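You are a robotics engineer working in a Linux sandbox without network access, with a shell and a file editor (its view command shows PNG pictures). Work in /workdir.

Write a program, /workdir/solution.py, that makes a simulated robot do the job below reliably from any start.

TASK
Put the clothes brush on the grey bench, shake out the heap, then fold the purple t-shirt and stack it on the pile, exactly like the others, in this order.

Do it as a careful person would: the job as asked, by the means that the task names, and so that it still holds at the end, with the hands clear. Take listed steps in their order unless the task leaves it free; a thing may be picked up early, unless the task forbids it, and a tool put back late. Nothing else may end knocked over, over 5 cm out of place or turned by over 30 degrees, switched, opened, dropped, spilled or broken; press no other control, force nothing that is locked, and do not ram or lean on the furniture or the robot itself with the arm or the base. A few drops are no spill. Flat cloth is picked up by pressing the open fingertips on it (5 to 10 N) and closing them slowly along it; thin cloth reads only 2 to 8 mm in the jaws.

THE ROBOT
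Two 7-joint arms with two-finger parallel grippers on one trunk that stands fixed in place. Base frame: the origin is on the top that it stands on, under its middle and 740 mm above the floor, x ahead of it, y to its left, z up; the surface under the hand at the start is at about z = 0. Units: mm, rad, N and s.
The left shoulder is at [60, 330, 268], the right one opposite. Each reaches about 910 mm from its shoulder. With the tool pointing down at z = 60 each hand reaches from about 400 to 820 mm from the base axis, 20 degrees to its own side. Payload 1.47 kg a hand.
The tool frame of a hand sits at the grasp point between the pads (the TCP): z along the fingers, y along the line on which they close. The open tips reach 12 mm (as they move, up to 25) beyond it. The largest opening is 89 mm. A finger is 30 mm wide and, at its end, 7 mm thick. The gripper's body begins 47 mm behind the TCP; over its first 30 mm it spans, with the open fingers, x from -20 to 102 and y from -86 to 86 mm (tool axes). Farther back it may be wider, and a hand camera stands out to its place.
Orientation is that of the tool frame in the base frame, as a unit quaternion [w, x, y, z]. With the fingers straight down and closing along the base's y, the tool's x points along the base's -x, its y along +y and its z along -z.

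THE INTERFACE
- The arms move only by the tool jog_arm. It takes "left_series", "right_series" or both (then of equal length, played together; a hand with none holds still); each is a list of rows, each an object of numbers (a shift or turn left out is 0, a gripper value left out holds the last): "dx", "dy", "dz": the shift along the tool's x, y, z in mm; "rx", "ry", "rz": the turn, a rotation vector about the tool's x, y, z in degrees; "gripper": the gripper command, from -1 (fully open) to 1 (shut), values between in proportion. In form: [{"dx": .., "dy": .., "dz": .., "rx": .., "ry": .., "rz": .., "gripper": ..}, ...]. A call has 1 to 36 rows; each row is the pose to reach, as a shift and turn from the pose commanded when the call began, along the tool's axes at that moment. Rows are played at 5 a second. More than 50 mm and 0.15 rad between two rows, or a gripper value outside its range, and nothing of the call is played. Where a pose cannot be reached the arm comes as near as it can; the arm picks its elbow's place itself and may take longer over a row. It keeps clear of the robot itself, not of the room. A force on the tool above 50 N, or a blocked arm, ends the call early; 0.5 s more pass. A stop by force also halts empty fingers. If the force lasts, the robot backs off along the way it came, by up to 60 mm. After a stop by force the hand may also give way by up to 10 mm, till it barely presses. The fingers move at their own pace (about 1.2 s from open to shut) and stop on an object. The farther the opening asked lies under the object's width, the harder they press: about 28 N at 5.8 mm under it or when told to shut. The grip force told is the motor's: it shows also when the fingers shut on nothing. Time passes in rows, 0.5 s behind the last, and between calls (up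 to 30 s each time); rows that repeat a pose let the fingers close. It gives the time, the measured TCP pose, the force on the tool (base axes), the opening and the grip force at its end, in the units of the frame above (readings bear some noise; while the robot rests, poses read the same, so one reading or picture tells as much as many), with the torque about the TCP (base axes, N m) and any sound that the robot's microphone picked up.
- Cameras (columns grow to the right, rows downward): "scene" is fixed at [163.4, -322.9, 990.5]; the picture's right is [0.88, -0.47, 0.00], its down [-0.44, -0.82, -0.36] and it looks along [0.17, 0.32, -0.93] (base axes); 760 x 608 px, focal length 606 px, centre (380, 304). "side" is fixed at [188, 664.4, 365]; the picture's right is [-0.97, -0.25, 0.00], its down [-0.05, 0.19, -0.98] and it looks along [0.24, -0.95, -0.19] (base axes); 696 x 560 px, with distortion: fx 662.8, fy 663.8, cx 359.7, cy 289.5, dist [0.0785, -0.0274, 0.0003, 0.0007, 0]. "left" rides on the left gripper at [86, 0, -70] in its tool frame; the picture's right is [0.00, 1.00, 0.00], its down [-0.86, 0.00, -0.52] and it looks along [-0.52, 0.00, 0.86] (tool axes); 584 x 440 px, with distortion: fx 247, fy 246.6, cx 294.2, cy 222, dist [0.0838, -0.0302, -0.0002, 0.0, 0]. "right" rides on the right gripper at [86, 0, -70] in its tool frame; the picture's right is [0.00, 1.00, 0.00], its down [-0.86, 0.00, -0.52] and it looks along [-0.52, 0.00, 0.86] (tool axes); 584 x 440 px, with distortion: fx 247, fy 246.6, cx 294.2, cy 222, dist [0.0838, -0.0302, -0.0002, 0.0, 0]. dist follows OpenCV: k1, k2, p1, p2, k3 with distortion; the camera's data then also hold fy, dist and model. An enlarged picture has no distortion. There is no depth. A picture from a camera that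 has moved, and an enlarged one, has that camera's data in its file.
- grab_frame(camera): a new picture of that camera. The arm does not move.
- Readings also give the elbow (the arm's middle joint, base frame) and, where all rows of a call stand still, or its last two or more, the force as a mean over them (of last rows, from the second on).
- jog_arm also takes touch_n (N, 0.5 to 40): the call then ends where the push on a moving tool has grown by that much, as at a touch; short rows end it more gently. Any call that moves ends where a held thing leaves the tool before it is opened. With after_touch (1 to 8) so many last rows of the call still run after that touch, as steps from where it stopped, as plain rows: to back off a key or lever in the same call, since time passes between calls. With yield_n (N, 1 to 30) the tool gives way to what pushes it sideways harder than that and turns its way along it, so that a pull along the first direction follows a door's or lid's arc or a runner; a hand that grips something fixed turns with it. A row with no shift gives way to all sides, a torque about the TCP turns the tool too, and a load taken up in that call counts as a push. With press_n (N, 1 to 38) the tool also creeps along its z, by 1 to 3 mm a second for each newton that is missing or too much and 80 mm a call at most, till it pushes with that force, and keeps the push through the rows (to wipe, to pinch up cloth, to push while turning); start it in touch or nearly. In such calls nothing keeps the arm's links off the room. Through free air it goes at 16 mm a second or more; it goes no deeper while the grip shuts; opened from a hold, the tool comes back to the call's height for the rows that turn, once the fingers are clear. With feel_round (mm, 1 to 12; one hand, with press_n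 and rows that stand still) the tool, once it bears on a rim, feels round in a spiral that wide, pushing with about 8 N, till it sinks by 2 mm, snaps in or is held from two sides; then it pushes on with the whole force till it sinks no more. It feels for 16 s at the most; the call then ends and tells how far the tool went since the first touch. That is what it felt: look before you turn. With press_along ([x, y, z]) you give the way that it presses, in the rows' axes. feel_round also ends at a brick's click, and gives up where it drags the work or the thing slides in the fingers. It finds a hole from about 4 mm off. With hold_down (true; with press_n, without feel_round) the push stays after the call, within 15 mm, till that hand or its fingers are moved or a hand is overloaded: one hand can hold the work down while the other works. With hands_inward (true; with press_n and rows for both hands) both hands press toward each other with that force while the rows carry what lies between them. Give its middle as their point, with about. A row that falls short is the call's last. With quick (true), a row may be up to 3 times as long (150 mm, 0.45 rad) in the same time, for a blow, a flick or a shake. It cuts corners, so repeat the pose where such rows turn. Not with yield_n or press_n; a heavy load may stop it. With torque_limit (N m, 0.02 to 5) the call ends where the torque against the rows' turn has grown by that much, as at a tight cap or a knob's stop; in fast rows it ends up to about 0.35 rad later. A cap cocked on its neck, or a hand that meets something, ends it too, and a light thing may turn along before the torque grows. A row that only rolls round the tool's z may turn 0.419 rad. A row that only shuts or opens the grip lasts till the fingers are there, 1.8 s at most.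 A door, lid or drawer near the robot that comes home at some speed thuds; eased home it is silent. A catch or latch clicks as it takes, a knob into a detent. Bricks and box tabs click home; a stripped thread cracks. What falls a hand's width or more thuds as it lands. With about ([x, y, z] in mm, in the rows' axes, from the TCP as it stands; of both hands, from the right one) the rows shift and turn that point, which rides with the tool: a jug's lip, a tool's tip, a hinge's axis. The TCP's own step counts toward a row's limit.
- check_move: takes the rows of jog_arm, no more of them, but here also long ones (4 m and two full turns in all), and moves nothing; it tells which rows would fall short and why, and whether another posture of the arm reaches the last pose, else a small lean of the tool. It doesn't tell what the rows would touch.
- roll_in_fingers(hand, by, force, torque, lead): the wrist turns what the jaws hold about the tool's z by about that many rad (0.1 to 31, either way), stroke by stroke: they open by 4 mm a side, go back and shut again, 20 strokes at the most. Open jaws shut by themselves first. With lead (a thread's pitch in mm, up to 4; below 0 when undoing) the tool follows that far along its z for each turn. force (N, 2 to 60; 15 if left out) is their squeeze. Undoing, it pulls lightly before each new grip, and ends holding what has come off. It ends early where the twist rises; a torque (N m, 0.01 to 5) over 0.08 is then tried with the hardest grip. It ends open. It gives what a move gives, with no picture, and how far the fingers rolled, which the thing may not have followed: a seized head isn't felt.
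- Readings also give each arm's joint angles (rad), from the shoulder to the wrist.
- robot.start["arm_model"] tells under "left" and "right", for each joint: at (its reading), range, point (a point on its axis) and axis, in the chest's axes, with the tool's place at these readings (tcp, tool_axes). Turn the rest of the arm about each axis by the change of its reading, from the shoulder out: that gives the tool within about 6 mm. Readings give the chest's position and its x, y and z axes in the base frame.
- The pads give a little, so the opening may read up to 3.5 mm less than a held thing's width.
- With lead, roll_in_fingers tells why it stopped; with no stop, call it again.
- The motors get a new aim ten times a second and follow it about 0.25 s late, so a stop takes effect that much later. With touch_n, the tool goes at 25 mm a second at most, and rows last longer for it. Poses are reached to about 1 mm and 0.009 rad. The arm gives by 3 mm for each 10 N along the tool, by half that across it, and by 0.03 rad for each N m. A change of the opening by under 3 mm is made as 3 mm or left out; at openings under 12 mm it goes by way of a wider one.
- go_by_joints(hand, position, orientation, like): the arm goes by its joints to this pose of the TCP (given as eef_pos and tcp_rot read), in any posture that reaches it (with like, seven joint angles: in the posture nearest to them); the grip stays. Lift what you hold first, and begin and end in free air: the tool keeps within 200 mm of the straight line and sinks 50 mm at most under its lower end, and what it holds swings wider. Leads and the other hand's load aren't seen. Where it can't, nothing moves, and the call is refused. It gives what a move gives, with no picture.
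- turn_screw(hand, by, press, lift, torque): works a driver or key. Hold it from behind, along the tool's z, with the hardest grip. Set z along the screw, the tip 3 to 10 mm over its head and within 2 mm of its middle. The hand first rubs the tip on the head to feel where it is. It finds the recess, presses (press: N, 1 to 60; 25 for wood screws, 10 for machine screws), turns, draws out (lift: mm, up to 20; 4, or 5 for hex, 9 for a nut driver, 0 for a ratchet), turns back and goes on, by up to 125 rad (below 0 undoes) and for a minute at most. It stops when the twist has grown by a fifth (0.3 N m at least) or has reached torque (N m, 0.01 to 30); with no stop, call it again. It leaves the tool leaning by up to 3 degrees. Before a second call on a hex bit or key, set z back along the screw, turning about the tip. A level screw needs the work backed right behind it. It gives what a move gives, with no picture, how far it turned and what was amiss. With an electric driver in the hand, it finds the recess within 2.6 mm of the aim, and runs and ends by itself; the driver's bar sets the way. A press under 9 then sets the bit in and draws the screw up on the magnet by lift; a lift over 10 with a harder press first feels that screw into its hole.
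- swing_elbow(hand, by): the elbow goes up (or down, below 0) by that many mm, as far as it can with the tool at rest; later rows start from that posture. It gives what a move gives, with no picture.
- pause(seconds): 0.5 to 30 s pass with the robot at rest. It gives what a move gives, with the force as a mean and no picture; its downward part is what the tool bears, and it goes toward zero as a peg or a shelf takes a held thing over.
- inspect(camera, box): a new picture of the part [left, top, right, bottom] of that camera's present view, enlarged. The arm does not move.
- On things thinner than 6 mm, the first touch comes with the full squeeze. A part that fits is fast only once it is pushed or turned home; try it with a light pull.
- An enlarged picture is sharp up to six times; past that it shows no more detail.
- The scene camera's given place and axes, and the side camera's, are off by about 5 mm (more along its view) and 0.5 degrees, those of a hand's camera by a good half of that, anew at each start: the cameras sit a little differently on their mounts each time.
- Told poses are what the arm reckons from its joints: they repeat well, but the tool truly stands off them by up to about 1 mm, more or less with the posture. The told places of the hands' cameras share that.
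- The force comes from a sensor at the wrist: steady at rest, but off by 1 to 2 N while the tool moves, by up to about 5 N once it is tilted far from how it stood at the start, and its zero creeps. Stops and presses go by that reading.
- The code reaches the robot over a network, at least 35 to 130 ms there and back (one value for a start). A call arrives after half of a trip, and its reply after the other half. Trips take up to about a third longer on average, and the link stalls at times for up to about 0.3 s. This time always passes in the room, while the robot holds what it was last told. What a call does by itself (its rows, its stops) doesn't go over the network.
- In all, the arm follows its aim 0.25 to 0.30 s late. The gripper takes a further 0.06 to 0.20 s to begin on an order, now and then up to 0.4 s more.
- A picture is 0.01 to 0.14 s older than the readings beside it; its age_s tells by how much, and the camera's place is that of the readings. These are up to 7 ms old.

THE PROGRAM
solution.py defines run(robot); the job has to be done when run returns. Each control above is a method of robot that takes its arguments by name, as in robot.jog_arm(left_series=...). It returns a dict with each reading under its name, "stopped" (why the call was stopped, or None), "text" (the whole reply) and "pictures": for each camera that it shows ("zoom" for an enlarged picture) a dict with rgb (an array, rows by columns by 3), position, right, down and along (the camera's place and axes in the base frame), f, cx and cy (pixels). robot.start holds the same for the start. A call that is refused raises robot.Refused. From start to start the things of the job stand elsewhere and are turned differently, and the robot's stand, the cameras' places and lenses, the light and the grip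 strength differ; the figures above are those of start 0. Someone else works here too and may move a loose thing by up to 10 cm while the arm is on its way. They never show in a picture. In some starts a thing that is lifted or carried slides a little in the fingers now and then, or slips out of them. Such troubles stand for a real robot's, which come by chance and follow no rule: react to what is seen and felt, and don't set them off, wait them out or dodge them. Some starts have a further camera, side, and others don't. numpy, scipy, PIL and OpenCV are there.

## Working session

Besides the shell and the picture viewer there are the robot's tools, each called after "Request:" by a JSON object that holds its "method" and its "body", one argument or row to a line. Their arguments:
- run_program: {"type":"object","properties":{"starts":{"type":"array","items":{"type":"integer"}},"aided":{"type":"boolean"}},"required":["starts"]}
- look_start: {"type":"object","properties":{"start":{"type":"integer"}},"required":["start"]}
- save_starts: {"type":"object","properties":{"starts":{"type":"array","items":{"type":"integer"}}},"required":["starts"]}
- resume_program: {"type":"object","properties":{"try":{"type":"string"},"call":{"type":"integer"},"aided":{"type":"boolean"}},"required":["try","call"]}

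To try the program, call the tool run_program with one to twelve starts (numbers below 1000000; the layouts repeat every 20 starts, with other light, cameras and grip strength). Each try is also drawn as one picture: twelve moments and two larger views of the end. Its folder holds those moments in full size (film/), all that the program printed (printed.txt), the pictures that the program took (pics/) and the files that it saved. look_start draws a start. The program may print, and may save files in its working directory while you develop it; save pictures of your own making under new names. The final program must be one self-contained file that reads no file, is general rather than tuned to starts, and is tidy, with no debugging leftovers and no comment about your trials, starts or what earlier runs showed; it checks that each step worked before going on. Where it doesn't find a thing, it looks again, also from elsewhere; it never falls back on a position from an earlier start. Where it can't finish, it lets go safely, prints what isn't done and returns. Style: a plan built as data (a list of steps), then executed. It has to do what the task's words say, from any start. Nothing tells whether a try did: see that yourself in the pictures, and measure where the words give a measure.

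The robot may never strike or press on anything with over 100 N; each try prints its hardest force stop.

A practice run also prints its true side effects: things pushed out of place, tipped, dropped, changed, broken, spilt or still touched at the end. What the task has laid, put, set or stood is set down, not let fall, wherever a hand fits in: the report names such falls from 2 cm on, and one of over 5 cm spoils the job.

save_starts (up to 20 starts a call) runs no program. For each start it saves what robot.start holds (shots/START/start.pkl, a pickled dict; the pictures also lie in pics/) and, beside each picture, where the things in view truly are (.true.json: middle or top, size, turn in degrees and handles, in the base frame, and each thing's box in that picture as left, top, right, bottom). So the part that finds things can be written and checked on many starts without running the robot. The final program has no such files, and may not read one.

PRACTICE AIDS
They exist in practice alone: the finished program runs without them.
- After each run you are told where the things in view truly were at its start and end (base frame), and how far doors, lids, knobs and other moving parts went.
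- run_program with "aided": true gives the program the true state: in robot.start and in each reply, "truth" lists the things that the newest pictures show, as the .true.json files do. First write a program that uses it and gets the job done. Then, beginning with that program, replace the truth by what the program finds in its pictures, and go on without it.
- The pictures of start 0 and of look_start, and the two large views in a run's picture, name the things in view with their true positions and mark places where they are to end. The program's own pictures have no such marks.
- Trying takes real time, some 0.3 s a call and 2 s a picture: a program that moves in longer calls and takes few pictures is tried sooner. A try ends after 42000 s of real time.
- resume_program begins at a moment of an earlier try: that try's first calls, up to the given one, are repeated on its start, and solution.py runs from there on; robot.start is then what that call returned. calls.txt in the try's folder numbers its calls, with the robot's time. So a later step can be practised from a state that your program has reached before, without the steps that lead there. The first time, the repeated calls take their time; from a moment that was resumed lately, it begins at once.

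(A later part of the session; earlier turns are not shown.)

```bash
cd /workdir; sed -n 1,360p dev/p4.py
```

```text
# ---------------------------------------------------------------- the job

BRUSH_SIZE, BRUSH_HEIGHT = (122.0, 42.0), 30.0
TRAY_SIZE, TRAY_HEIGHT = (310.0, 230.0), 50.0
PILE_SEEN, PILE_HEIGHT = (340.0, 276.0), 44.0       # the pile's top, short of the collar's points
PACKET = (362.0, 284.0)                             # the folded shirt
PINCH_OPENING = 60.0
PLEAT = 20.0                    # a fold comes to lie so far beyond the fingertips that laid it
HANG_X = 235.0                  # the shirt hangs clear of the arms' feet here
COLLAR_Y = 260.0                # the right hand still reaches the collar here
SCOOP = dict(hem_bite=38.0, hem_thick=7.0, hem_slant=9.0, bite=42.0, thick=13.0, slant=24.0, force=4.0, inset=30.0, short=17.0, arc=145.0,
             end_slant=5.0, grip=12.0, touch=-200.0, finish=125.0, start_slant=40.0, crowd=115.0, sag=0.0, held=12.0)


class Job:
    def __init__(self, robot):
        self.robot = robot
        self.arms = Arms(robot)
        self.room = self.pile = self.lane = self.hem_y = None
        self.tray_place = self.tray_home = None
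        self.hold = self.fit = self.corner = self.seen = self.strip = self.packet = None
        self.stacked = False
        self.face_up = False        # known from an earlier sight of the print, which a flap may hide

    # ------------------------------------------------------------ looking

    def picture(self, hand):
        """A picture by a hand's camera, with points along the links that may stand in its way."""
        reply = self.robot.grab_frame(camera=hand)
        links = []
        for arm in HANDS:
            position, turn = self.arms.tcp(arm)
            joints = [SHOULDER[arm] * [1, 1, 0], SHOULDER[arm], self.arms.now[arm + "_elbow"], position - turn.apply([0, 0, 247])]
            for start, end in itertools.pairwise(joints + [position] * (arm != hand)):
                links += list(np.linspace(start, end, 8))
        return {**reply["pictures"][hand], "links": links}

    def look(self, places, z=340.0, heading=None):
        """Pictures from above a place for each hand named."""
        paths = {}
        for hand, place in places.items():
            facing = outward(hand, place) if heading is None else heading
            offset = place - 84 * direction(facing) - SHOULDER[hand][:2]
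            place = SHOULDER[hand][:2] + np.clip(length(offset) + 34, 340, 700) * direction(bearing(offset))
            paths[hand] = [{"z": max(self.arms.pose(hand)[2], min(z, 200))},
                           {"place": place, "z": z, "heading": facing, "lean": 22, **UPRIGHT, "opening": WIDE_OPEN}]
        self.arms.move(paths)
        return [self.picture(hand) for hand in places]

    def rest(self, *hands):
        """Move hands up and aside, out of the other one's way."""
        places = {"left": np.array([270.0, 590.0]), "right": np.array([300.0, max(-560.0, self.room.right + 160)])}
        self.arms.move({hand: [{"z": max(self.arms.pose(hand)[2], 160)},
                               {"place": places[hand], "z": 310, "heading": outward(hand, places[hand]), **UPRIGHT, "opening": WIDE_OPEN}]
                        for hand in hands})

    def work_with(self, hand):
        self.rest(*(other for other in HANDS if other != hand))
        return hand

    def find(self, what, hand, near, size, heights, tolerance=28):
        """Find a thing by its colour and size, from above a place and else from around it."""
        for shift in ((0, 0), (20, 20), (-70, 70), (70, -70), (0, 150)):
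            pictures = self.look({hand: near + shift})
            for top, lies_there in heights:
                view = View(pictures, top - 2, self.room)
                box = find_box(view, what, size, tolerance)
                if box and lies_there(box.middle):
                    return box, top
            near = patch_middle(view, what, near) if size[1] > 100 else near
        raise Trouble(f"the {what} is not in sight")

    def on_pile(self, place):
        return self.pile.distance(place) < 0

    def floor(self, place):
        return PILE_HEIGHT * self.on_pile(place)

    def see_shirt(self, z=5.0, heaped=False):
        """Look over the whole lane with both hands; again from elsewhere if a part was hidden."""
        middle, pictures = np.array([self.room.back - 220, self.hem_y + 335]), []
        for shift, apart in (([0, 0], 190), ([-130, 0], 260), ([-60, -260], 190)):
            pictures += self.look({hand: middle + shift + [0, SIDE[hand] * apart] for hand in HANDS}, heading=0)
            if heaped and len(pictures) < 4:
                continue
            view = View(pictures, z, self.room, carve=heaped)
            if area(opened(view.mask("shirt"), 20)) > 15000 and Shirt(view).hidden < 60:
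                break
        return Shirt(view)

    def find_pile(self, near):
        top, _ = self.find("pile", self.work_with("right"), near, PILE_SEEN, [(PILE_HEIGHT, lambda _: True)])
        self.pile = Box(top.middle, PACKET, top.angle)

    def survey(self):
        for hand in sorted(HANDS, key=lambda hand: -SIDE[hand] * self.arms.pose(hand)[1]):
            pose = np.array([415, 20 + 350 * SIDE[hand], 375, 0, 24, 0, 0.0])
            self.arms.unwind(hand, pose[:3], orientation(hand, pose))
        pictures = [self.picture(hand) for hand in HANDS]
        self.room = self.arms.room = find_room(View(pictures, 0.0, None))
        view = View(pictures, 0.0, self.room)
        ends = {"pile": self.room.right + 350, "tray": self.room.left - 200}
        rough = {what: patch_middle(view, what, np.array([self.room.back - 350, y])) for what, y in ends.items()}
        self.find_pile(rough["pile"])
        self.tray_place = rough["tray"]
        self.lane = (self.pile.corners()[:, 1].max() + 10, self.room.left - 5)
        self.hem_y = max(self.lane[0] + 22, min(-130, self.room.left - 650))

    # ------------------------------------------------------------ the brush and the tray

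    def grasp(self, hand, place, heading, z, opening, width):
        """Take a rigid thing from above."""
        self.arms.move({hand: [{"place": place, "z": max(z + 130, 220), "heading": heading, **UPRIGHT, "opening": opening},
                               {"z": z + 45, "speed": STEADY}]}, speed=STEADY)
        if not self.arms.move({hand: [{"z": z}]}, speed=5, touch_n=6):
            self.arms.move({hand: [{"opening": 0}, {}, {}]}, speed=SLOW)
            if width[0] < self.arms.gap(hand) < width[1]:
                self.arms.holding.add(hand)
                return
        self.arms.move({hand: [{"opening": opening}, {}, {"z": z + 120}]}, speed=STEADY)
        raise Trouble("the fingers did not close on the thing")

    def set_down(self, hand, z, opening):
        """Lower what the hand holds till it stands, at about z, and let go."""
        self.arms.move({hand: [{"z": min(z + 18, self.arms.pose(hand)[2])}]}, speed=SLOW)
        self.arms.move({hand: [{"z": max(z - 20, 3)}]}, speed=3, touch_n=2)
        self.arms.move({hand: [{"opening": opening}, {}, {}, {"z": z + 110}]}, speed=SLOW)

    def find_brush(self, near):
        return self.find("brush", "right", near, BRUSH_SIZE,
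                         [(PILE_HEIGHT + BRUSH_HEIGHT, self.on_pile), (BRUSH_HEIGHT, lambda _: True)], tolerance=22)

    def free_place(self):
        """A clear place for the brush, right of the pile, and its heading there."""
        view = View(self.look({"right": np.array([self.room.back - 230, max(self.pile.middle[1] - 230, self.room.right + 140)])}), 0.0, self.room)
        bare = opened(view.mask("bench"), 6)
        clearance = depth_map(closed(bare, 10) & (MAP[..., 0] < self.room.back) & (self.pile.distance(MAP) > 20))
        options = []
        for x, y, axis in itertools.product(np.arange(250, self.room.back - 90, 15),
                                            np.arange(self.room.right + 60, self.pile.middle[1] - 120, 15), (0, 45, 90, 135)):
            place = np.array([x, y])
            room = value_at(clearance, place + np.outer([-45, 0, 45], direction(axis))).min()
            options.append((min(room, 75) - self.pile.distance(place) / 10, room, place, heading_along("right", place, axis)))
        for _, room, place, heading in sorted(options, key=lambda option: -option[0]):
            if room > 40 and self.room.strain("right", place, heading) == 0:
                return place, heading
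        raise Trouble("the bench has no free place for the brush")

    def put_brush_on_bench(self):
        place, heading = self.free_place()
        brush, top = self.find_brush(self.pile.at(0, 70))
        z = top - BRUSH_HEIGHT + 6
        self.grasp("right", brush.middle, heading_along("right", brush.middle, brush.angle), z, 80, (26, 50))
        self.arms.move({"right": [{"z": PILE_HEIGHT + 24}, {"place": place, "heading": heading}]}, speed=SLOW)
        self.set_down("right", 6, 66)
        brush, top = self.find_brush(place)
        if top > BRUSH_HEIGHT or brush.middle[1] > self.pile.middle[1] or self.pile.distance(brush.corners()).min() < 5:
            raise Trouble("the brush does not lie clear of the pile")

    def parking_side(self):
        return 1 if self.room.left > 660 else -1

    def find_tray(self):
        hand = self.work_with("left" if self.tray_place[1] > -100 else "right")
        tray, _ = self.find("tray", hand, self.tray_place, TRAY_SIZE,
                            [(PILE_HEIGHT + TRAY_HEIGHT, self.on_pile), (TRAY_HEIGHT, lambda _: True)])
        return Box(tray.middle, TRAY_SIZE, wrap(tray.angle, 45 * self.parking_side(), 180))

    def tray_grip(self, tray, goal):
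        """The strain, the hand, the wall and the turn for carrying the tray by the middle of a long wall."""
        options = []
        for hand, side, half_turn in itertools.product(HANDS, (1, -1), (0, 180)):
            wall = side * (TRAY_SIZE[1] / 2 - 4)
            strain = sum(self.room.strain(hand, box.at(0, wall), box.angle + half_turn, z=60) for box in (tray, goal))
            options.append((strain - SIDE[hand] * side + half_turn / 90, hand, wall, half_turn))
        return min(options)

    def carry_tray(self, tray, goal):
        """The way leads round the foot of the arm that carries, and high over the shirt."""
        _, hand, wall, half_turn = self.tray_grip(tray, goal)
        foot, path = SHOULDER[self.work_with(hand)][:2], []
        ends = [(outward(hand, box.middle), length(box.middle - foot), box.angle, 230 if box.middle[0] > 280 else 120) for box in (tray, goal)]
        for around, radius, angle, z in np.linspace(*ends, 7):
            middle = np.clip(foot + radius * direction(around), [-200, self.room.right + 210], [self.room.back - 210, 1000])
            path.append({"place": Box(middle, TRAY_SIZE, angle).at(0, wall), "z": z, "heading": angle + half_turn})
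        path[0]["place"], path[-1]["place"] = tray.at(0, wall), goal.at(0, wall)
        self.grasp(hand, path[0]["place"], path[0]["heading"], self.floor(tray.middle) + 16, 45, (0.8, 8))
        self.arms.move({hand: [{"z": self.floor(tray.middle) + 50, "speed": SLOW}, *path]}, speed=40)
        self.set_down(hand, self.floor(goal.middle) + 16, 45)
        self.tray_place = goal.middle

    def bring_tray(self, tray, goal, relay):
        """Move the tray till it stands at the goal; by way of a relay place if no hand reaches both."""
        for _ in range(4):
            if length(tray.middle - goal.middle) < 20 and abs(tray.angle - goal.angle) < 10:
                return
            stops = [stop for stop in (goal, relay) if self.tray_grip(tray, stop)[0] < math.inf]
            if not stops:
                break
            self.carry_tray(tray, stops[0])
            tray = self.find_tray()
        raise Trouble("the tray does not get to its place")

    def park_tray(self):
        """The shirt needs the tray's place too, so the tray waits beside the foot of an arm."""
        tray, side = self.find_tray(), self.parking_side()
        self.tray_home = self.tray_home or tray
        wall = np.array([[TRAY_SIZE[1] / 2, 590 * side + along] for along in np.linspace(-155, 155, 12)])
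        x = next((x for x in np.arange(30.0, -10.0, -5.0) if self.pile.distance(wall + [x, 0]).min() > 45), -10.0)
        self.bring_tray(tray, Box(np.array([x, 590.0 * side]), TRAY_SIZE, 90.0 * side), Box(self.pile.at(0, 10), TRAY_SIZE, self.pile.angle))

    def return_tray(self):
        relay = Box(np.array([self.room.back - 330, max(self.lane[0] + 170, 0)]), TRAY_SIZE, 0.0)
        self.bring_tray(self.find_tray(), self.tray_home, relay)

    # ------------------------------------------------------------ handling cloth

    def easiest(self, hand, place, axis, freedom=90):
        """The strain and heading of the best pinch at a place, with the jaws closing about across an axis."""
        options = []
        for off in sorted(range(-freedom, freedom + 1, 15), key=abs):
            heading = heading_along(hand, place, axis + off)
            options.append((self.room.strain(hand, place, heading) + abs(off) / 3, heading))
        return min(options)

    def pinch(self, spots, top=5.0, opening=PINCH_OPENING):
        """Press the open fingertips on the cloth and close them along it. spots: hand -> (place, heading)."""
        if any(self.room.strain(hand, *spot) == math.inf for hand, spot in spots.items()):
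            raise Trouble("the place to pinch is out of reach")
        self.arms.move({hand: [{"place": place, "z": top + 130, "heading": heading, **UPRIGHT, "opening": opening}]
                        for hand, (place, heading) in spots.items()})
        self.arms.move(dict.fromkeys(spots, [{"z": top + 4}]), speed=STEADY)
        self.arms.move({hand: [{}, {"opening": 0}, {}] for hand in spots}, speed=STEADY, press_n=6)
        self.check_caught(spots)

    def check_caught(self, hands):
        if min(map(self.arms.gap, hands)) < 1.2:
            raise Trouble("the fingers caught no cloth")
        self.arms.holding |= set(hands)

    def scoop_path(self, hand, place, inward, bite, thickness, steepest):
        """The inner finger rests on the cloth at a place, while the outer one slides up to it along the bench."""
        gaps = np.arange(min(bite + 20, 86), 15.0, -6.0)
        slant = np.minimum(np.arcsin(thickness / (gaps + FINGER)), math.radians(steepest))
        beyond = np.interp(gaps, *FINGER_REACH) - TIP
        back = gaps / 2 * np.cos(slant) + beyond * np.sin(slant)
        z = (gaps / 2 + FINGER) * np.sin(slant) + beyond * np.cos(slant)
        heading = wrap(inward - 90, 0, 180)
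        for tilt in sorted(range(-24, 25, 2), key=abs):
            poses = np.column_stack([place - np.outer(back, direction(inward)), z + abs(tilt) / 4, np.tile([heading, 0, tilt], (len(gaps), 1)),
                                     np.sign(wrap(inward - heading)) * np.degrees(slant), gaps])
            if np.min(self.room.margins(hand, poses)) >= 0:
                return [{name: pose[index] for name, index in Arms.POSE.items()} for pose in poses]
        raise Trouble("the place to scoop is out of reach")

    def scoop(self, spots, *how):
        """Take all the layers at an end of the folded shirt; a pinch from above would get only the top ones."""
        paths = {hand: self.scoop_path(hand, place, *how) for hand, place in spots.items()}
        self.arms.move({hand: [{**path[0], "z": 135}] for hand, path in paths.items()})
        self.arms.move({hand: [{"z": path[0]["z"] + 6}] for hand, path in paths.items()}, speed=STEADY)
        self.arms.move({hand: [{}] * 5 for hand in paths}, speed=STEADY, press_n=SCOOP["force"])
        for hand, path in paths.items():
            offset = self.arms.pose(hand)[2] - path[0]["z"]
            for waypoint in path:
                waypoint["z"] += min(offset, 1.5)
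        self.arms.move({hand: [*path[1:], {"opening": 0, "z": path[-1]["z"] + 2}, {}, {}] for hand, path in paths.items()}, speed=STEADY)
        self.check_caught(spots)

    def lay(self, start, end, slope_from, low, width=None):
        """Let what hangs from the bar come down at 45 degrees between two places, and let go of it."""
        run = length(end - start)
        slope = min(run, slope_from - low)
        width = width or self.arms.bar()[5]
        self.arms.carry([{"place": start, "z": slope_from},
                         {"place": start + (end - start) * slope / run, "z": slope_from - slope},
                         {"place": end, "z": low, "width": width, "speed": SLOW}, {},
                         {"opening": 36}, {}, {"z": low + 90}])

    @staticmethod
    def smoothing_release(place, z, toward):
        """Waypoints that open the hands and stroke the end of the cloth over as they leave."""
        return [{"place": place, "z": z, "speed": SLOW}, {}, {"opening": 30}, {},
                {"place": place + 25 * direction(toward), "z": z + 22, "speed": SLOW}, {"z": z + 100, "slant": 0}]

    def note_hold(self, middle, width, trail, slack=0.0):
        trail = np.array([trail, 0.0])
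        self.face_up = False
        self.hold = Hold(middle - slack * trail + np.outer([1, -1], [0, width / 2]), trail, slack)

    # ------------------------------------------------------------ shaking out

    def pinch_edge(self, angles):
        """Take the shirt by the most pointed bit of its edge, in one of some directions. Returns whether it is a corner."""
        shirt = self.see_shirt(z=10, heaped=True)
        options = []
        for angle in angles:
            tip, inward, bulk = shirt.tip(direction(angle))
            strain, heading = self.easiest("left", tip + 28 * direction(inward), inward)
            options.append((bulk / 100 + strain / 2 + 40 * (abs(self.pile.distance(tip)) < 70), angle, tip, inward, heading, bulk))
        _, _, tip, inward, heading, bulk = min(options)
        self.rest("right")
        try:
            self.pinch({"left": (tip + 28 * direction(inward), heading)}, top=self.floor(tip) + 10)
        except Trouble:
            self.arms.move({"left": [{"z": 150, "opening": PINCH_OPENING}]})
            self.pinch({"left": (tip + 70 * direction(inward), heading)}, top=self.floor(tip) + 15)
            return False
        return bulk < 3600 and area(shirt.mask) > 110000

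    def shake_and_trail(self, high, low):
        """Shake the shirt in the left hand, and lower it along the bench, so that its lowest end lies apart."""
        start = np.array([min(270.0, self.room.back - 410), max(self.lane[0] + 110, -150.0)])
        end = np.array([370.0, min(start[1] + high - low, self.room.left - 150)])
        half_way = np.array([start[0], (start[1] + end[1]) / 2])
        up, down = {"z": high}, {"z": high - 110}
        self.arms.move({"left": [{"place": start + [20, 60], "z": 500, "heading": outward("left", start)}, {"place": start, **up},
                                 down, down, up, up, down, down, up, up, up, {"z": high - 40, "speed": 55},
                                 {"place": half_way, "z": (high + low) / 2 - 30, "speed": 55},
                                 {"place": end, "z": low, "heading": outward("left", end), "speed": 55}]})
        return start, end

    def pinch_tail(self, start, end):
        """Take the end of the trailed shirt with the right hand, if it hung at full length."""
        view = View(self.look({"right": np.minimum(start + 0.3 * (end - start), [400, 130])}, z=280, heading=0), 6.0, self.room)
        if area(opened(view.mask("shirt"), 20)) < 15000:
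            return False
        tip, inward, _ = Shirt(view).tip(direction(bearing(start - end)))
        place = tip + 26 * direction(inward)
        strain, heading = self.easiest("right", place, inward)
        if length(place - end) < 0.6 * length(start - end) or strain == math.inf:
            return False
        self.pinch({"right": (place, heading)}, top=8)
        return True

    def take_off_pile(self):
        """A shirt that came to lie badly on the pile goes back onto the bench."""
        view = View(self.look({self.work_with("right"): self.pile.middle}, z=370), PILE_HEIGHT + 12, self.room)
        if area(view.mask("shirt") & (self.pile.distance(MAP) < 0)) > 15000:
            place = Shirt(view).inside(self.pile.at(90, 90), 35)
            self.pinch({"right": (place, self.easiest("right", place, self.pile.angle)[1])}, top=self.floor(place) + 15)
            lane = np.array([370, min(self.hem_y + 360, 300)])
            self.arms.move({"right": [{"z": 340}, {"place": lane, "z": 300, "heading": 45},
                                      {"z": 50}, {"opening": 60}, {}, {"z": 220}]}, speed=70)
        self.stacked = False

    def shake_out(self):
        """The lowest point of a hanging shirt is a corner, so end with a corner in each hand."""
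        if self.stacked:
            self.take_off_pile()
        corner, self.corner = self.corner, None
        if corner:
            self.pinch({self.work_with("left"): corner})
        by_corner = bool(corner) or self.pinch_edge(range(-180, 180, 15))
        for _ in range(4):
            start, end = self.shake_and_trail(*((840, 300) if by_corner else (740, 160)))
            if by_corner and self.pinch_tail(start, end):
                self.stretch(540)
                return self.lay_away(470)
```

```bash
cd /workdir; sed -n 360,700p dev/p4.py
```

```text
                return self.lay_away(470)
            self.arms.move({"left": [{"place": end + [110, 20], "z": 40}, {"opening": 60}, {}, {"z": 200}]}, speed=70)
            self.pinch_edge(bearing(start - end) + np.array([-15, 0, 15]))
            by_corner = True
        raise Trouble("the shirt does not hang loose")

    def stretch(self, width, shakes=2):
        """Lift the shirt, draw the hands apart till it pulls, and shake it."""
        self.arms.carry([{"z": 100}, {"place": [HANG_X + 40, self.hem_y + 320], "z": 580, "angle": 90, "width": width}, {}], speed=80)
        if not self.arms.carry([{"width": 820}], speed=5, touch_n=3):
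            raise Trouble("the shirt does not come taut")
        width = self.arms.bar()[5] - 6
        up, down = {"z": 580}, {"z": 490}
        self.arms.carry([{"width": width - 10}, *[down, down, up, up] * shakes, {"width": width}], speed=FAST)

    def lay_away(self, depth):
        """Lay the stretched shirt down so that the hands end at the wall."""
        y, width = sum(self.lane) / 2, self.arms.bar()[5]
        start, end = np.array([HANG_X, y]), np.array([self.room.back - 68, y])
        slope_from = np.clip(depth - 15, end[0] - start[0], 520)
        self.lay(start, end, slope_from, 14, min(width, self.lane[1] - self.lane[0] - 50))
        self.note_hold(end, width, -1, slope_from - (end[0] - start[0]))

    def lay_toward(self):
        """Lay the stretched shirt down so that the hands end near the robot; what hung on the far side ends on top."""
        y, width = self.hem_y + 312, self.arms.bar()[5]
        start, end = np.array([self.room.back - 75, y]), np.array([np.clip(self.room.back - 455, 180, 265), y])
        self.arms.carry([{"place": [min(start[0], 420), y], "z": 530}, {"place": start + [27, 0], "z": 515}, {}])
        self.lay(start, end, length(end - start) - 10, 14)
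        self.note_hold(end - [PLEAT, 0], width, 1)

    # ------------------------------------------------------------ spreading

    def see_fit(self):
        self.fit = Fit.best(self.see_shirt(), self.hold)
        self.face_up |= self.fit.face_up()

    def best_pair(self):
        """Of the landmarks in sight, the two that bring the shirt nearest to lying spread with its hem to the right."""
        ranks = {("shoulder", True): 0, ("sleeve", False): 2, ("shoulder", False): 2.5, ("sleeve", True): 3}
        spots, options = self.fit.spots() if self.fit.score > 150 else {}, []
        pinches = {key: self.easiest("right" if key[0] == "hem" else "left", *spots[key][:2]) for key in spots}
        upper = [key for key in spots if key[0] != "hem" and pinches[key][0] < math.inf]
        for left, right in itertools.product(upper, spots.keys() & {("hem", 1), ("hem", -1)}):
            span = spots[left][0] - spots[right][0]
            crossed = span[1] < -40 or (span[0] > 0 and span @ direction(outward("left", spots[left][0]) + 90) < 50)
            if length(span) > 230 and not crossed and pinches[right][0] < math.inf:
                ends = np.array([np.multiply(LANDMARKS[name][0], [1, side]) for name, side in (left, right)])
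                cost = ranks[left[0], left[1] == right[1]] + 2.5 * (length(ends - self.fit.held).max() < 110)
                cost += sum(spots[key][2] + pinches[key][0] / 80 for key in (left, right))
                options.append((cost, ends, {hand: (spots[key][0], pinches[key][1]) for key, hand in zip((left, right), HANDS)}))
        if options:
            return min(options, key=lambda option: option[0])[1:]
        if upper:
            key = min(upper, key=lambda key: (key[0] == "sleeve") + spots[key][2] + pinches[key][0] / 80)
            self.corner = spots[key][0], pinches[key][1]
        raise Trouble("no corners of the shirt can be made out that would bring its hem to the right")

    def spread(self):
        """Take better and better pairs of corners, till the shirt lies flat along the bench."""
        for _ in range(5):
            self.see_fit()
            if self.fit.fold_ends() is not None:
                return
            ends, spots = self.best_pair()
            self.pinch(spots)
            self.stretch(length(ends[1] - ends[0]) - 80)
            if ends[0, 1] * ends[1, 1] > 0:
                self.lay_toward()
            else:
                self.lay_away(np.abs((PATTERN - ends[0]) @ direction(bearing(ends[1] - ends[0]) + 90)).max())
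        raise Trouble("the shirt does not come to lie flat")

    # ------------------------------------------------------------ folding

    def pinch_line(self, ends):
        """Pinch a line along the bench: its shoulder end with the left hand, its hem end with the right."""
        axis = bearing(ends[1] - ends[0])
        self.pinch({hand: (end, self.easiest(hand, end, axis, 45)[1]) for hand, end in zip(HANDS, ends)})

    def fold_first_side(self):
        """Lifted by its far fold line and laid toward the robot, the shirt turns over, with that side folded onto it."""
        for _ in range(4):
            ends, turns_over = self.fit.fold_ends(), self.hold.trail[0] > 0
            if ends is None:
                raise Trouble("the shirt does not lie spread")
            face_up = self.face_up != turns_over
            self.pinch_line(ends)
            self.stretch(length(ends[1] - ends[0]) - 10, shakes=0)
            self.lay_toward()
            self.face_up = face_up
            self.see_fit()
            if turns_over and not self.face_up and self.second_fold() is not None:
                return
        raise Trouble("the first side does not fold")

    def second_fold(self):
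        """Where to pinch the sleeve and the hem, and where to bring them; None unless the first fold is straight and in its place."""
        ends, shirt = self.fit.fold_ends(), self.fit.shirt
        if ends is None:
            return None
        fold = shirt.edge[(shirt.normals[:, 0] < -0.8) & (shirt.edge[:, 1] < ends[0, 1]) & (shirt.edge[:, 1] > ends[1, 1])]
        if len(fold) < 40:
            return None
        line = np.polyfit(fold[:, 1], fold[:, 0], 1)
        halves = ends[:, 0] - FOLD_ENDS[:, 1] - np.polyval(line, ends[:, 1])
        if np.abs(np.polyval(line, fold[:, 1]) - fold[:, 0]).max() > 20 or (np.abs(halves - PACKET[1] / 2) > [28, 40]).any():
            return None
        spots = {hand: self.side_grip(hand, anchor, points) for hand, anchor, points in zip(HANDS, FOLD_ENDS, (SLEEVE_GRIPS, HEM_GRIPS))}
        if not all(spots.values()):
            return None
        grips, across = np.array([place for place, _ in spots.values()]), direction(-math.degrees(math.atan(line[0])))
        beyond = (grips[:, 0] - np.polyval(line, grips[:, 1])) * across[0] - np.clip(2 * halves[0], PACKET[1] - 5, PACKET[1] + 6)
        return spots, beyond, across

    def side_grip(self, hand, anchor, points):
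        """The place and heading of an early one of some points on the pattern's far side that lies well on the cloth."""
        side, options = [1, self.fit.free_side()], [(math.inf, 0, None)]
        for rank, place in enumerate(self.fit.locate(anchor * side, spread=170, share=0).place(points * side), 1):
            strain, heading = self.easiest(hand, place, 90)
            if value_at(self.fit.shirt.depth, place) > 18:
                options.append((strain + 10 * rank, rank, (place, heading)))
        return min(options)[2]

    def fold_second_side(self):
        spots, beyond, across = self.second_fold()
        self.pinch(spots)
        paths = {}
        for (hand, (grip, _)), radius in zip(spots.items(), beyond):
            way = 2 * radius - PLEAT - 8
            paths[hand] = [{"place": grip - share * way * across, "z": 16 + rise * (0.6 * radius - 5)}
                           for share, rise in ((0.03, 0.2), (0.25, 0.8), (0.55, 1.0), (0.85, 0.6), (1.0, 0.05))]
            paths[hand] += [{}, {"opening": 36}, {}, {"z": 130}]
        self.arms.move(paths, speed=35)
        self.seen = self.see_shirt(z=8)
        self.strip = self.seen.folded(90)
        self.check_shape(self.seen, self.strip, (660, PACKET[1]), (45, 24), 18)

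    def check_shape(self, shirt, box, size, tolerance, stray):
        if (np.abs(np.subtract(box.size, size)) > tolerance).any():
            raise Trouble(f"the folded shirt measures {box.size[0]:.0f} by {box.size[1]:.0f} mm")
        if np.abs(box.local(shirt.edge)[:, 1]).max() > box.size[1] / 2 + stray:
            raise Trouble("a part of the shirt sticks out")

    def end_spots(self, box, end, bite):
        """Where the inner fingers go at the two corners of an end; the left hand takes the far one."""
        edge = box.local(self.seen.edge) * [end, 1]
        sides = edge[np.abs(edge[:, 0] - box.size[0] / 2 + 78) < 34, 1]
        spots = {}
        for hand, across in zip(HANDS, (sides.min() + SCOOP["inset"], sides.max() - SCOOP["inset"])):
            along = edge[np.abs(edge[:, 1] - across) < 10, 0].max()
            spots[hand] = box.at(end * (along - bite), across)
        return spots

    def see_collar(self, angle):
        """The middle of the strip at its collar's points, seen by the hands that hold up its hem; or None."""
        shirt = Shirt(View([self.picture("left")], 6.0, self.room, fingers_open=False))
        hands = self.arms.bar()[:2]
        edge, normals = turned(shirt.edge - hands, -angle), turned(shirt.normals, -angle)
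        front = edge[(normals[:, 0] > 0.5) & (edge[:, 0] > 60) & (np.abs(edge[:, 1]) < 160)]
        if len(front) < 15:
            return None
        tip = np.sort(front[:, 0])[-2]
        sides = [edge[(side * normals[:, 1] > 0.85) & (side * edge[:, 1] > 80) & (np.abs(edge[:, 0] - tip + 85) < 35), 1] for side in (1, -1)]
        if min(map(len, sides)) < 3 or abs(np.median(sides[0]) - np.median(sides[1]) - self.strip.size[1]) > 40:
            return None
        return hands + turned([tip, np.mean([np.median(side) for side in sides])], angle)

    def fold_hem_over(self):
        """The strip is drawn along till both hands will reach its collar; then its hem goes over in a low arc."""
        self.find_pile(self.pile.middle)
        strip, z = self.strip, SCOOP["arc"]
        for hand, place in self.end_spots(strip, -1, SCOOP["hem_bite"]).items():
            self.scoop({hand: place}, strip.angle, SCOOP["hem_bite"], SCOOP["hem_thick"], SCOOP["hem_slant"])
            self.arms.move({hand: [{"z": 22, "tilt": 0, "slant": -12}]}, speed=SLOW)
        start, collar = self.arms.bar()[:2], strip.at(strip.size[0] / 2)
        pull = max(collar[1] - COLLAR_Y, 50)
        turn = np.array([max(start[0], 325 + 0.1 * pull), start[1] + 50 - pull])
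        angle = bearing(collar - turn)
        collar, along = collar - pull * direction(angle), direction(angle)
        self.arms.carry([{"z": 45, "speed": SLOW}, {"place": (3 * start + turn) / 4, "z": 90, "slant": -22},
                         {"place": turn, "z": z, "angle": angle - 90}])
        for before in (240, 190, 140):
            self.arms.carry([{"place": collar - before * along, "slant": 0}, {}])
            if (seen := self.see_collar(angle)) is not None:
                break
        else:
            raise Trouble("the collar is not in sight")
        end = seen - (SCOOP["short"] + SCOOP["grip"]) * along
        self.arms.carry([{"place": end - 90 * along, "z": z - 35}, {"place": end - 30 * along, "z": 62, "speed": SLOW},
                         *self.smoothing_release(end, 28, angle)])
        self.packet = Box(seen - PACKET[0] / 2 * along, PACKET, angle)
        self.see_packet("left", self.packet.at(70))
        self.check_shape(self.seen, self.packet, (self.strip.size[0] / 2, PACKET[1]), (30, 24), 15)

    def see_packet(self, hand, above):
        heights = 12 + PILE_HEIGHT * np.clip(1.2 - self.pile.distance(MAP) / 80, 0, 1)
        self.seen = Shirt(View(self.look({self.work_with(hand): above}, z=370), heights, self.room))
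        self.packet = self.seen.folded(self.packet.angle)

    def run_on_pile(self, width):
        """Where along the pile the hands start and end laying, as far as the right shoulder and the left arm allow."""
        pile = self.pile

        def roomy(along):
            tips = np.array([pile.at(along, side * width / 2) for side in (1, -1)])
            return length(tips - SHOULDER["right"][:2]).min() > SCOOP["crowd"] and tips[:, 0].min() > 110

        def in_reach(along):
            pose = [*pile.at(along + 25, width / 2), PILE_HEIGHT + 50, pile.angle + 90, 0, 0, SCOOP["end_slant"]]
            return self.room.lean("left", pose)[1][0] >= 0
        return (next(filter(roomy, np.arange(SCOOP["touch"], 0, 2.0)), 0.0),
                next(filter(in_reach, np.arange(SCOOP["finish"], 0, -5.0)), 0.0))

    def stack(self):
        """Hung by its open end and laid down away from the robot, the packet turns face up."""
        self.find_pile(self.pile.middle)
        packet, pile = self.packet, self.pile
        self.scoop(self.end_spots(packet, 1, SCOOP["bite"]), packet.angle + 180, SCOOP["bite"], SCOOP["thick"], SCOOP["slant"])
        bar, back = self.arms.bar(), -direction(packet.angle)
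        hang = self.strip.size[0] / 2 - SCOOP["held"]
        lifted = bar[:2] + 0.8 * hang * back + [0.9 * (150 - self.room.leeway("right")), 0]
        top, turn = PILE_HEIGHT + hang, pile.angle + 180 - packet.angle
        start, end = self.run_on_pile(bar[5])
        self.stacked = True
        turning_place, low = np.array([min(300, self.room.back - 380), lifted[1]]), PILE_HEIGHT + 28 + SCOOP["finish"] - end
        self.arms.carry([{"z": 30, "slant": -12, "speed": SLOW}, {"place": bar[:2] + 60 * back, "z": 100, "slant": 0, "speed": SLOW},
                         {"place": lifted, "z": hang + 10},
                         {"place": (lifted + turning_place) / 2, "z": top - 10, "angle": bar[4] + turn / 2, "slant": 28},
                         {"place": turning_place, "z": PILE_HEIGHT + 350, "angle": bar[4] + turn, "slant": SCOOP["start_slant"]},
                         {"place": np.maximum(pile.at(start), [260, -1000])}, {"place": pile.at(start), "speed": SLOW}, {}, {}])
        self.arms.carry([{"z": top + 2, "speed": SLOW}, {"place": pile.at(start + 12), "z": top - 30, "speed": SLOW},
                         {"place": pile.at(start + 100 - SCOOP["sag"]), "z": top - 100, "slant": 25, "speed": 35},
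                         {"place": pile.at(end - 35), "z": low + 27, "slant": SCOOP["end_slant"], "speed": 35},
                         *self.smoothing_release(pile.at(end), low, pile.angle)])

    def stroke(self, place, shift, force, turn=0.0):
        """Wipe the open fingertips over the shirt on the pile."""
        heading = heading_along("right", place, self.pile.angle)
        self.arms.move({"right": [{"place": place, "z": PILE_HEIGHT + 110, "heading": heading, **UPRIGHT, "opening": 80}]})
        self.arms.move({"right": [{"z": PILE_HEIGHT + 18}]}, speed=STEADY)
        self.arms.move({"right": [*[{}] * 6, {"place": place + shift, "heading": heading + turn}, {}]}, speed=6, press_n=force)
        self.arms.move({"right": [{"z": PILE_HEIGHT + 110}]}, speed=STEADY)

    def draw(self, place, shift):
        """Pinch the top layers of the shirt on the pile, and draw them along."""
        heading = heading_along("right", place, self.pile.angle + 90)
        self.pinch({"right": (place, heading)}, top=PILE_HEIGHT + 14, opening=44)
        z = PILE_HEIGHT + 24
        self.arms.move({"right": [{"z": z}, {"place": place + shift}, {}, {"opening": 44}, {}, {"z": z + 90, "speed": STEADY}]}, speed=12)

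    def edges_on_pile(self):
        """The near, far, right and left edges of the shirt, in the pile's axes."""
        self.packet = self.pile
        self.see_packet("right", self.pile.middle)
        low, high = np.percentile(self.pile.local(self.seen.edge), [1, 99], axis=0)
        return np.array([low[0], high[0], low[1], high[1]])

    def square_up(self):
        near, far, right, left = self.edges_on_pile()
        self.check_shape(self.seen, self.packet, PACKET, (30, 24), 15)
        if area(self.seen.print) < 450:
            raise Trouble("the shirt does not lie face up")

    # ------------------------------------------------------------ ending

    def let_go(self):
        """Put down whatever is held, open the hands above it, and part them one at a time."""
        hands = [hand for hand in HANDS if self.arms.opening[hand] < 25]
        self.arms.holding.clear()
        if hands:
            stages = [([{"z": min(130, *(self.arms.pose(hand)[2] for hand in hands))}], {"speed": STEADY}),
                      ([{"z": 20}], {"speed": 5, "touch_n": 4}), ([{"opening": 60}, {}, {"z": 220}], {"speed": STEADY})]
            for path, options in stages:
                with contextlib.suppress(Trouble, self.robot.Refused):
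                    self.arms.move(dict.fromkeys(hands, path), **options)
        for hand in ("left", "right", "left"):
            with contextlib.suppress(Trouble, self.robot.Refused):
                self.rest(hand)

    def clear_hands(self):
        self.rest(*HANDS)


@dataclass
class Step:
    name: str
    action: callable
    tries: int = 3
    back_to: str = None         # where to go on after a failure; by default this step is repeated


PLAN = [
    Step("look over the bench", Job.survey),
    Step("put the brush on the bench", Job.put_brush_on_bench, tries=5),
    Step("make room", Job.park_tray, tries=4),
    Step("shake out the heap", Job.shake_out, tries=5),
    Step("spread the shirt", Job.spread, tries=6, back_to="shake out the heap"),
    Step("fold the first side", Job.fold_first_side, tries=4, back_to="spread the shirt"),
    Step("fold the second side", Job.fold_second_side, back_to="shake out the heap"),
    Step("fold the hem over", Job.fold_hem_over, back_to="shake out the heap"),
    Step("stack the shirt on the pile", Job.stack, back_to="shake out the heap"),
    Step("square the shirt up", Job.square_up, back_to="shake out the heap"),
    Step("put the tray back", Job.return_tray),
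    Step("clear the hands", Job.clear_hands),
]


def run(robot):
    job = Job(robot)
    names = [step.name for step in PLAN]
    failures = dict.fromkeys(names, 0)
    index = 0
    while index < len(PLAN):
        step = PLAN[index]
        try:
            step.action(job)
            print(f"done: {step.name}")
            index += 1
        except (Trouble, robot.Refused) as trouble:
            print(f"could not {step.name}: {trouble}")
            failures[step.name] += 1
            if job.room:
                job.let_go()
            if failures[step.name] >= step.tries:
                print("not done: " + ", ".join(names[index:]))
                return
            index = names.index(step.back_to or step.name)
```

```bash
cd /workdir; cat dev/dbg.py dev/e9.py; cat dev/mk.sh sim/dry.sh sim/par.sh; cat dev/replay.py
```

```text
import time as _time, functools as _ft, traceback as _tb, builtins as _bi
DBG = dict(mock=None, limit=None, job=None, n=0, hours=2.4)
_run = run
class _Limit(BaseException): pass
def _fmt(v):
    if isinstance(v, np.ndarray): return str(v.round(1).tolist())
    if isinstance(v, (float, np.floating)): return f'{v:.1f}'
    if isinstance(v, dict): return '{' + ', '.join(f'{k}: {_fmt(x)}' for k, x in v.items()) + '}'
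    if isinstance(v, (list, tuple)): return '(' + ', '.join(map(_fmt, v)) + ')'
    if isinstance(v, Box): return f'Box{_fmt((v.middle, v.size, v.angle))}'
    if isinstance(v, (str, int, bool, type(None), np.integer, np.bool_)): return str(v)
    return type(v).__name__
PLAN[8].tries = PLAN[9].tries = 1
def log(*a): _bi.print(f"{DBG['job'].arms.now['clock']:6.1f}", *map(_fmt, a), file=DBG['log'], flush=True)
def _after(cls, name, fn):
    old = getattr(cls, name)
    @_ft.wraps(old)
    def new(self, *a, **k):
        r = old(self, *a, **k)
        try: fn(self, r, *a, **k)
        except Exception: log('dbg error', _tb.format_exc())
        return r
    setattr(cls, name, new)
def _image(shirt):
    v = shirt.view
    im = np.clip(np.exp(np.dstack([v.light + v.tint[..., 1], v.light, v.light + v.tint[..., 0]])) * 190 * v.seen[..., None], 0, 255).astype('u1')
    for c in to_cells(shirt.edge): im[c[1], c[0]] = (0, 255, 255)
    return im
def _save(im, tag):
    r = DBG['job'].room; a, b = to_cells([r.near + 60, r.left - 1120]), to_cells([r.back + 20, r.left + 40]); a = np.maximum(a, 0)
    im = np.ascontiguousarray(im[a[1]:b[1], a[0]:b[0]][::-1, ::-1]); DBG['n'] += 1
    cv2.putText(im, f"{DBG['n']} {DBG['job'].arms.now['clock']:.0f}s {tag}", (3, 14), 0, .45, (0, 255, 0)); cv2.imwrite(f"d{DBG['n']:02d}.png", im)
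def _shirt(self, r, *a, **k):
    DBG['shirt'] = self; _save(_image(self), f'area {area(self.mask) / 1000:.0f} hid {self.hidden:.0f}')
def _fit(self, r, *a, **k):
    f = self.fit; im = _image(f.shirt)
    for part, c in ((f.main, (0, 255, 0)), (f.flap, (255, 200, 0))):
        for p in to_cells(part.place(SEAM)[f.flat(part) > 0]): im[p[1], p[0]] = c
    cv2.polylines(im, [to_cells(f.hold.ends)], False, (0, 0, 255))
    for p in to_cells(f.shirt.printed()): im[p[1], p[0]] = (255, 255, 255)
    spots = f.spots()
    for s in spots.values(): cv2.circle(im, to_cells(s[0]).tolist(), 4, (0, 128, 255))
    DBG['n'] -= 1; _save(im, f'fit {f.score:.0f} up {f.face_up()} hid {f.shirt.hidden:.0f}')
    log('FIT', DBG['n'], f.score, 'held', f.held, 'up', f.face_up(), 'ends', f.fold_ends(), list(spots))
    if m := DBG['mock']:
        log('   true held', DBG.get('held'))
def _send(self, r, rows, options):
    n = self.now; DBG['calls'] = DBG.get('calls', 0) + 1
    log('  jog', len(rows), options, n['stopped'] or '', *[f"| {h[0]} {self.pose(h)[:5].round().astype(int).tolist()} gap {self.gap(h)} g{n[h + '_grip_force']} F{n[h + '_force']} e{np.round(n[h + '_elbow']).astype(int).tolist()} q{_fmt(np.array(n[h + '_joint angles'])[[0, 1, 2, 4, 6]])}" for h in rows[0]])
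    if 'short' in n['text'] or ('press_n' not in options and not n['stopped'] and any(length(self.tcp(h)[0] - rows[-1][h][0]) > 5 for h in rows[-1])):
        log('   TEXT', [self.tcp(h)[0] - rows[-1][h][0] for h in rows[-1]], {k: v for k, v in n.items() if not k.startswith(('left_', 'right_', 'chest', 'pict', 'text', 'truth'))}, n['text'][:520].replace('\n', ' / '), *[n[h + '_joint angles'].__repr__() for h in HANDS])
    if (m := DBG['mock']) and all(m.att.values()): DBG['held'] = np.array([m.c.U[m.att[h][0]].mean(0)[::-1] for h in HANDS])
    if DBG['limit'](): raise _Limit
_after(Shirt, '__init__', _shirt); _after(Job, 'see_fit', _fit); _after(Arms, 'send', _send)
def _trace(name):
    old = getattr(Job, name)
    @_ft.wraps(old)
    def new(self, *a, **k):
        log('>', name, a, k or '')
        r = old(self, *a, **k)
        if r is not None: log('<', name, r)
        return r
    setattr(Job, name, new)
for _n in 'find grasp free_place pinch scoop lay shake_and_trail stretch lay_toward lay_away best_pair second_fold check_shape note_hold carry_tray see_collar end_spots stroke draw edges_on_pile run_on_pile take_off_pile'.split():
    if hasattr(Job, _n): _trace(_n)
def _step(step):
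    old = step.action
    def new(job):
        DBG['job'] = job; DBG['step'] = step.name; log('=====', step.name, f"real {(_time.time() - DBG['t0']) / 60:.0f} min")
        if DBG['mock']: DBG['mock'].tag = step.name
        if step.name == DBG.get('until'): raise _Limit
        try: return old(job)
        except Exception as e: log('!!!!!', step.name, repr(e)); raise
    step.action = new
for _s in PLAN: _step(_s)
def _shot(job, tag):
    if DBG['mock']: return
    DBG['s'] = DBG.get('s', 0) + 1; ims = []
    for cam in ('scene', 'side'):
        if cam in job.robot.start['pictures']: ims.append(cv2.resize(job.robot.grab_frame(camera=cam)['pictures'][cam]['rgb'][..., ::-1], (700, 560)))
    im = np.hstack(ims); cv2.putText(im, f"s{DBG['s']} {job.arms.now['clock']:.0f}s {tag}", (3, 550), 0, .9, (0, 255, 0), 2); cv2.imwrite(f"s{DBG['s']:02d}.jpg", im); log('SHOT', DBG['s'], tag)
for _n in ('shake_and_trail', 'stretch', 'see_shirt', 'see_packet', 'scoop', 'see_collar'): _after(Job, _n, lambda self, r, *a, _n=_n, **k: _shot(self, _n))
_after(Arms, 'unwind', lambda self, r, hand, *a: log('UNWIND', hand, self.now[hand + '_joint angles']))
_carry = Arms.carry
def _carry2(self, path, **k):
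    r = _carry(self, path, **k)
    if DBG.get('step', '').startswith('stack') and path[0].get('z') == 30:
        _shot(DBG['job'], 'hang')
        if not DBG['mock']: [DBG['job'].robot.grab_frame(camera=h) for h in HANDS]
    return r
Arms.carry = _carry2
_check = Job.check_shape
def _check2(self, shirt, box, size, tolerance, stray):
    try: _check(self, shirt, box, size, tolerance, stray)
    except Trouble as t:
        log('LENIENT', str(t)); _check(self, shirt, box, size, (90, 90) if size[0] < 500 else (70, 45), 90 if size[0] < 500 else 60)
Job.check_shape = _check2
def _truth(self, r, *a, **k):
    for t in DBG.get('truth') or []:
        if 'purple' in t['name']:
            loc = lambda P: self.pile.local(np.array(P)[..., :2]).round() if self.stacked else np.array(P)[..., :2]
            log('TRUE', {k: (loc(v) if k in ('corners', 'own_corners', 'neck', 'centre') else v) for k, v in t.items() if k not in ('name', 'box')})
        if 'pink' in t['name'] and self.stacked: log('TRUE pink', self.pile.local(t['centre'][:2]), t['yaw'] + 90 - self.pile.angle)
_pic = Job.picture
def _pic2(self, hand):
    grab = self.robot.grab_frame
    class R:
        def grab_frame(_, **k): r = grab(**k); DBG['truth'] = r.get('truth'); return r
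    robot, self.robot = self.robot, R()
    try: return _pic(self, hand)
    finally: self.robot = robot
Job.picture = _pic2
for _n in ('see_shirt', 'see_packet'): _after(Job, _n, _truth)
_VAR = {}
def run(robot):
    import os, re
    SCOOP.update(_VAR.get(int(re.findall(r'\d+', os.getcwd())[-1]) % 20, {}))
    DBG.update(log=open('log.txt', 'w'), n=0, t0=_time.time())
    if not DBG['mock']: DBG['limit'] = lambda: _time.time() - DBG['t0'] > DBG['hours'] * 3600 or DBG['job'].arms.now['clock'] > DBG.get('clock', 1e9)
    try: _run(robot)
    except _Limit: print('limit')

def _op(job, op, E):
    near, far, right, left = E; pile = job.pile; mid = (right + left) / 2; u, v = direction(pile.angle), direction(pile.angle + 90)
    d = float(np.clip(2 * (362 - (far - near)), 24, 56)); log('OP', op, 'd', d)
    if op == 'shoulders':
        for side in (1, -1): job.draw(pile.at(far - 68, mid + side * 92), max(d - 18, 8) * u)
    if op == 'chest': job.draw(pile.at(far - 135, mid), max(d - 18, 8) * u)
    if op == 'light': job.stroke(pile.at(far - 130, mid), 30 * u, 2)
    if op == 'neck': job.stroke(pile.at(far - 45, mid), 25 * u, 3)
    if op == 'side': job.stroke(pile.at((near + far) / 2, mid), -np.sign(mid) * 16 * v, 8)
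    if op == 'side15': job.stroke(pile.at((near + far) / 2, mid), -np.sign(mid) * 16 * v, 15)
    if op == 'back': job.stroke(pile.at(near + 80, mid), -16 * u, 8)
    if op == 'drawback': job.draw(pile.at(near + 60, mid), -12 * u)
    if op == 'turn': job.stroke(pile.at((near + far) / 2, mid), 0 * u, 10, turn=-math.copysign(6, job.packet.angle - pile.angle))
def _square(job):
    E = job.edges_on_pile(); log('PACKET', job.packet)
    for op in SCOOP['ops'].split():
        if op == 'redo':
            DBG['clock'] = job.arms.now['clock'] + 150; job.take_off_pile(); job.see_shirt(); raise _Limit
        try: _op(job, op, E)
        except Trouble as t: log('!!!!! OP', op, repr(t)); job.let_go()
        E = job.edges_on_pile(); log('PACKET', job.packet)
PLAN[9].action = _square; _step(PLAN[9]); DBG['hours'] = 3.0
_A = dict(short=17., bite=42., thick=13., held=12., touch=-215., finish=98.)
_B = dict(short=62., bite=62., thick=9., force=6., held=36., touch=-198., finish=108.)
_C = dict(_B, thick=7.)
_D = dict(_B, short=50., bite=54., thick=8., held=30., finish=112.)
_VAR = {0: dict(_A, ops='shoulders side back turn'), 2: dict(_B, ops='light side back chest redo'), 3: dict(_C, ops='neck back side15 shoulders'), 4: dict(_B, ops='chest side turn drawback'),
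        7: dict(_A, ops='chest back drawback side'), 9: dict(_D, ops='light side back shoulders'), 12: dict(_B, ops='shoulders side15 back'), 13: dict(_D, ops='neck back side turn redo'),
        15: dict(_B, ops='back drawback chest side'), 16: dict(_A, ops='light chest side back'), 17: dict(_C, ops='shoulders side back turn'), 19: dict(_D, ops='chest side back')}
for _k in range(20): _VAR.setdefault(_k, dict(_B, ops='shoulders chest light neck side back drawback turn redo'))
#!/bin/bash
cd /workdir/dev; cat "$@" > ../solution.py; python3 -m py_compile ../solution.py
#!/bin/bash
cd /workdir; EXTRA=/workdir/dev/e7.py sim/par.sh "lim=200" "$@" | sed 's/ \[.* t \([0-9]*\) pics [0-9]* swings \([0-9]*\) [0-9]*s/ t\1 u\2/' | sed "s/'[^']*discard': ([^)]*),\? \?//g" | cut -c1-420; grep -h '!!!' $(for s in "$@"; do echo /tmp/mk/$s/log.txt; done) | cut -c1-200
#!/bin/bash
# par.sh "opts" starts...
cd /workdir; o=$1; shift; echo "$@" | tr ' ' '\n' | xargs -P2 -I{} sh -c "python3 sim/mock.py {} $o > /tmp/mk_{}.out 2>&1"; for s in "$@"; do cat /tmp/mk_$s.out; done
# cases(run) -> dicts with shirt, hold, room, pile, truth, step, for each FIT of a run (cached Shirt objects)
from load import *
import ast,re,types
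def _pics(d):
    T=[float(l.split()[1]) for l in open(d+'/calls.txt') if 'grab_frame' in l]
    fs=sorted((f for f in glob.glob(f'{d}/pics/*.png') if '/000_' not in f),key=lambda f:int(f.split('/')[-1].split('_')[0]))
    return [(t,f) for t,f in zip(T,fs) if 'left' in f or 'right' in f]
def cases(run,starts=None):
    for d in sorted(glob.glob(f'/workdir/runs/{run}_start*')):
        s=int(d.split('start')[-1])
        if starts and s not in starts: continue
        P=_pics(d); room=find_room(View([geo.loadpic(f) for _,f in P[:2]],0.,None)); hold=pile=true=None; last=0; step=lay=''
        links=pickle.load(open(d+'/links.pkl','rb')) if os.path.exists(d+'/links.pkl') else None
        for l in open(d+'/log.txt'):
            if not l.split() or not l.split()[0][0].isdigit(): continue
            t=float(l.split()[0])
            if '=====' in l: step=l.split('=====')[1].split('real')[0].strip()
            if '> lay_' in l: lay=l.split()[2]
            if '< find (' in l and l.strip().endswith('44.0)'):
                v=ast.literal_eval(l.split('< find ')[1].replace('Box',''))[0]; pile=Box(np.array(v[0]),PACKET,v[2])
            if '> note_hold' in l:
                v=ast.literal_eval(l.split('note_hold ')[1].strip()); tr=np.array([v[2],0.]); sl=v[3] if len(v)>3 else 0.
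                hold=Hold(np.array(v[0])-sl*tr+np.outer([1,-1],[0,v[1]/2]),tr,sl); last=t
            if '=====' in l and 'spread' in l: last=max(last,t-.1)
            if 'TRUE {' in l: true=ast.literal_eval(re.sub(r'(\w+):',r'"\1":',l.split('TRUE ')[1]))
            if ' FIT ' in l:
                n=int(l.split()[2]); key=f'/tmp/rp/{run}_{s}_{n}.pkl'; os.makedirs('/tmp/rp',exist_ok=True)
                if not os.path.exists(key):
                    idx=[i for i,(a,f) in enumerate(P) if last<a<t+.6]
                    v=View([{**geo.loadpic(P[i][1]),'links':links[i] if links else ()} for i in idx],5.,room)
                    v.light,v.tint,v.kind=v.light.astype('f2'),v.tint.astype('f2'),v.kind.astype('u1'); pickle.dump(v.__dict__|{'room':None},open(key,'wb'))
                v=View.__new__(View); v.__dict__=pickle.load(open(key,'rb')); v.room=room; v.light,v.tint=v.light.astype('f4'),v.tint.astype('f4'); last=t+.6
                yield types.SimpleNamespace(s=s,n=n,t=t,view=v,hold=hold,room=room,pile=pile,true=true,step=step,lay=lay)
def job_for(c):
    j=Job.__new__(Job); j.room,j.pile,j.hold,j.corner=c.room,c.pile,c.hold,None
    j.lane=(c.pile.corners()[:,1].max()+10,c.room.left-5); j.hem_y=max(j.lane[0]+22,min(-130,c.room.left-650))
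    j.fit=Fit.best(Shirt(c.view),c.hold); return j
def draw(c,j,marks=(),text=''):
    f=j.fit; im=rgb(c.view); im=np.clip(im*1.3,0,255).astype('u1')
    for part,col in ((f.main,(0,255,0)),(f.flap,(255,200,0))):
        for p in to_cells(part.place(SEAM)[f.flat(part)>0]): im[p[1],p[0]]=col
    for p,col in marks: cv2.circle(im,to_cells(p).tolist(),5,col,2)
    a,b=to_cells([130,j.hem_y-130]),to_cells([c.room.back+10,j.hem_y+720]); im=up(im[a[1]:b[1],a[0]:b[0]]); im=np.vstack([im,np.zeros((260-len(im),im.shape[1],3),'u1')])[:,:338].copy()
    cv2.putText(im,f'{c.s}-{c.n} {f.score:.0f} {text}',(2,254),0,.45,(0,255,255)); return im
```

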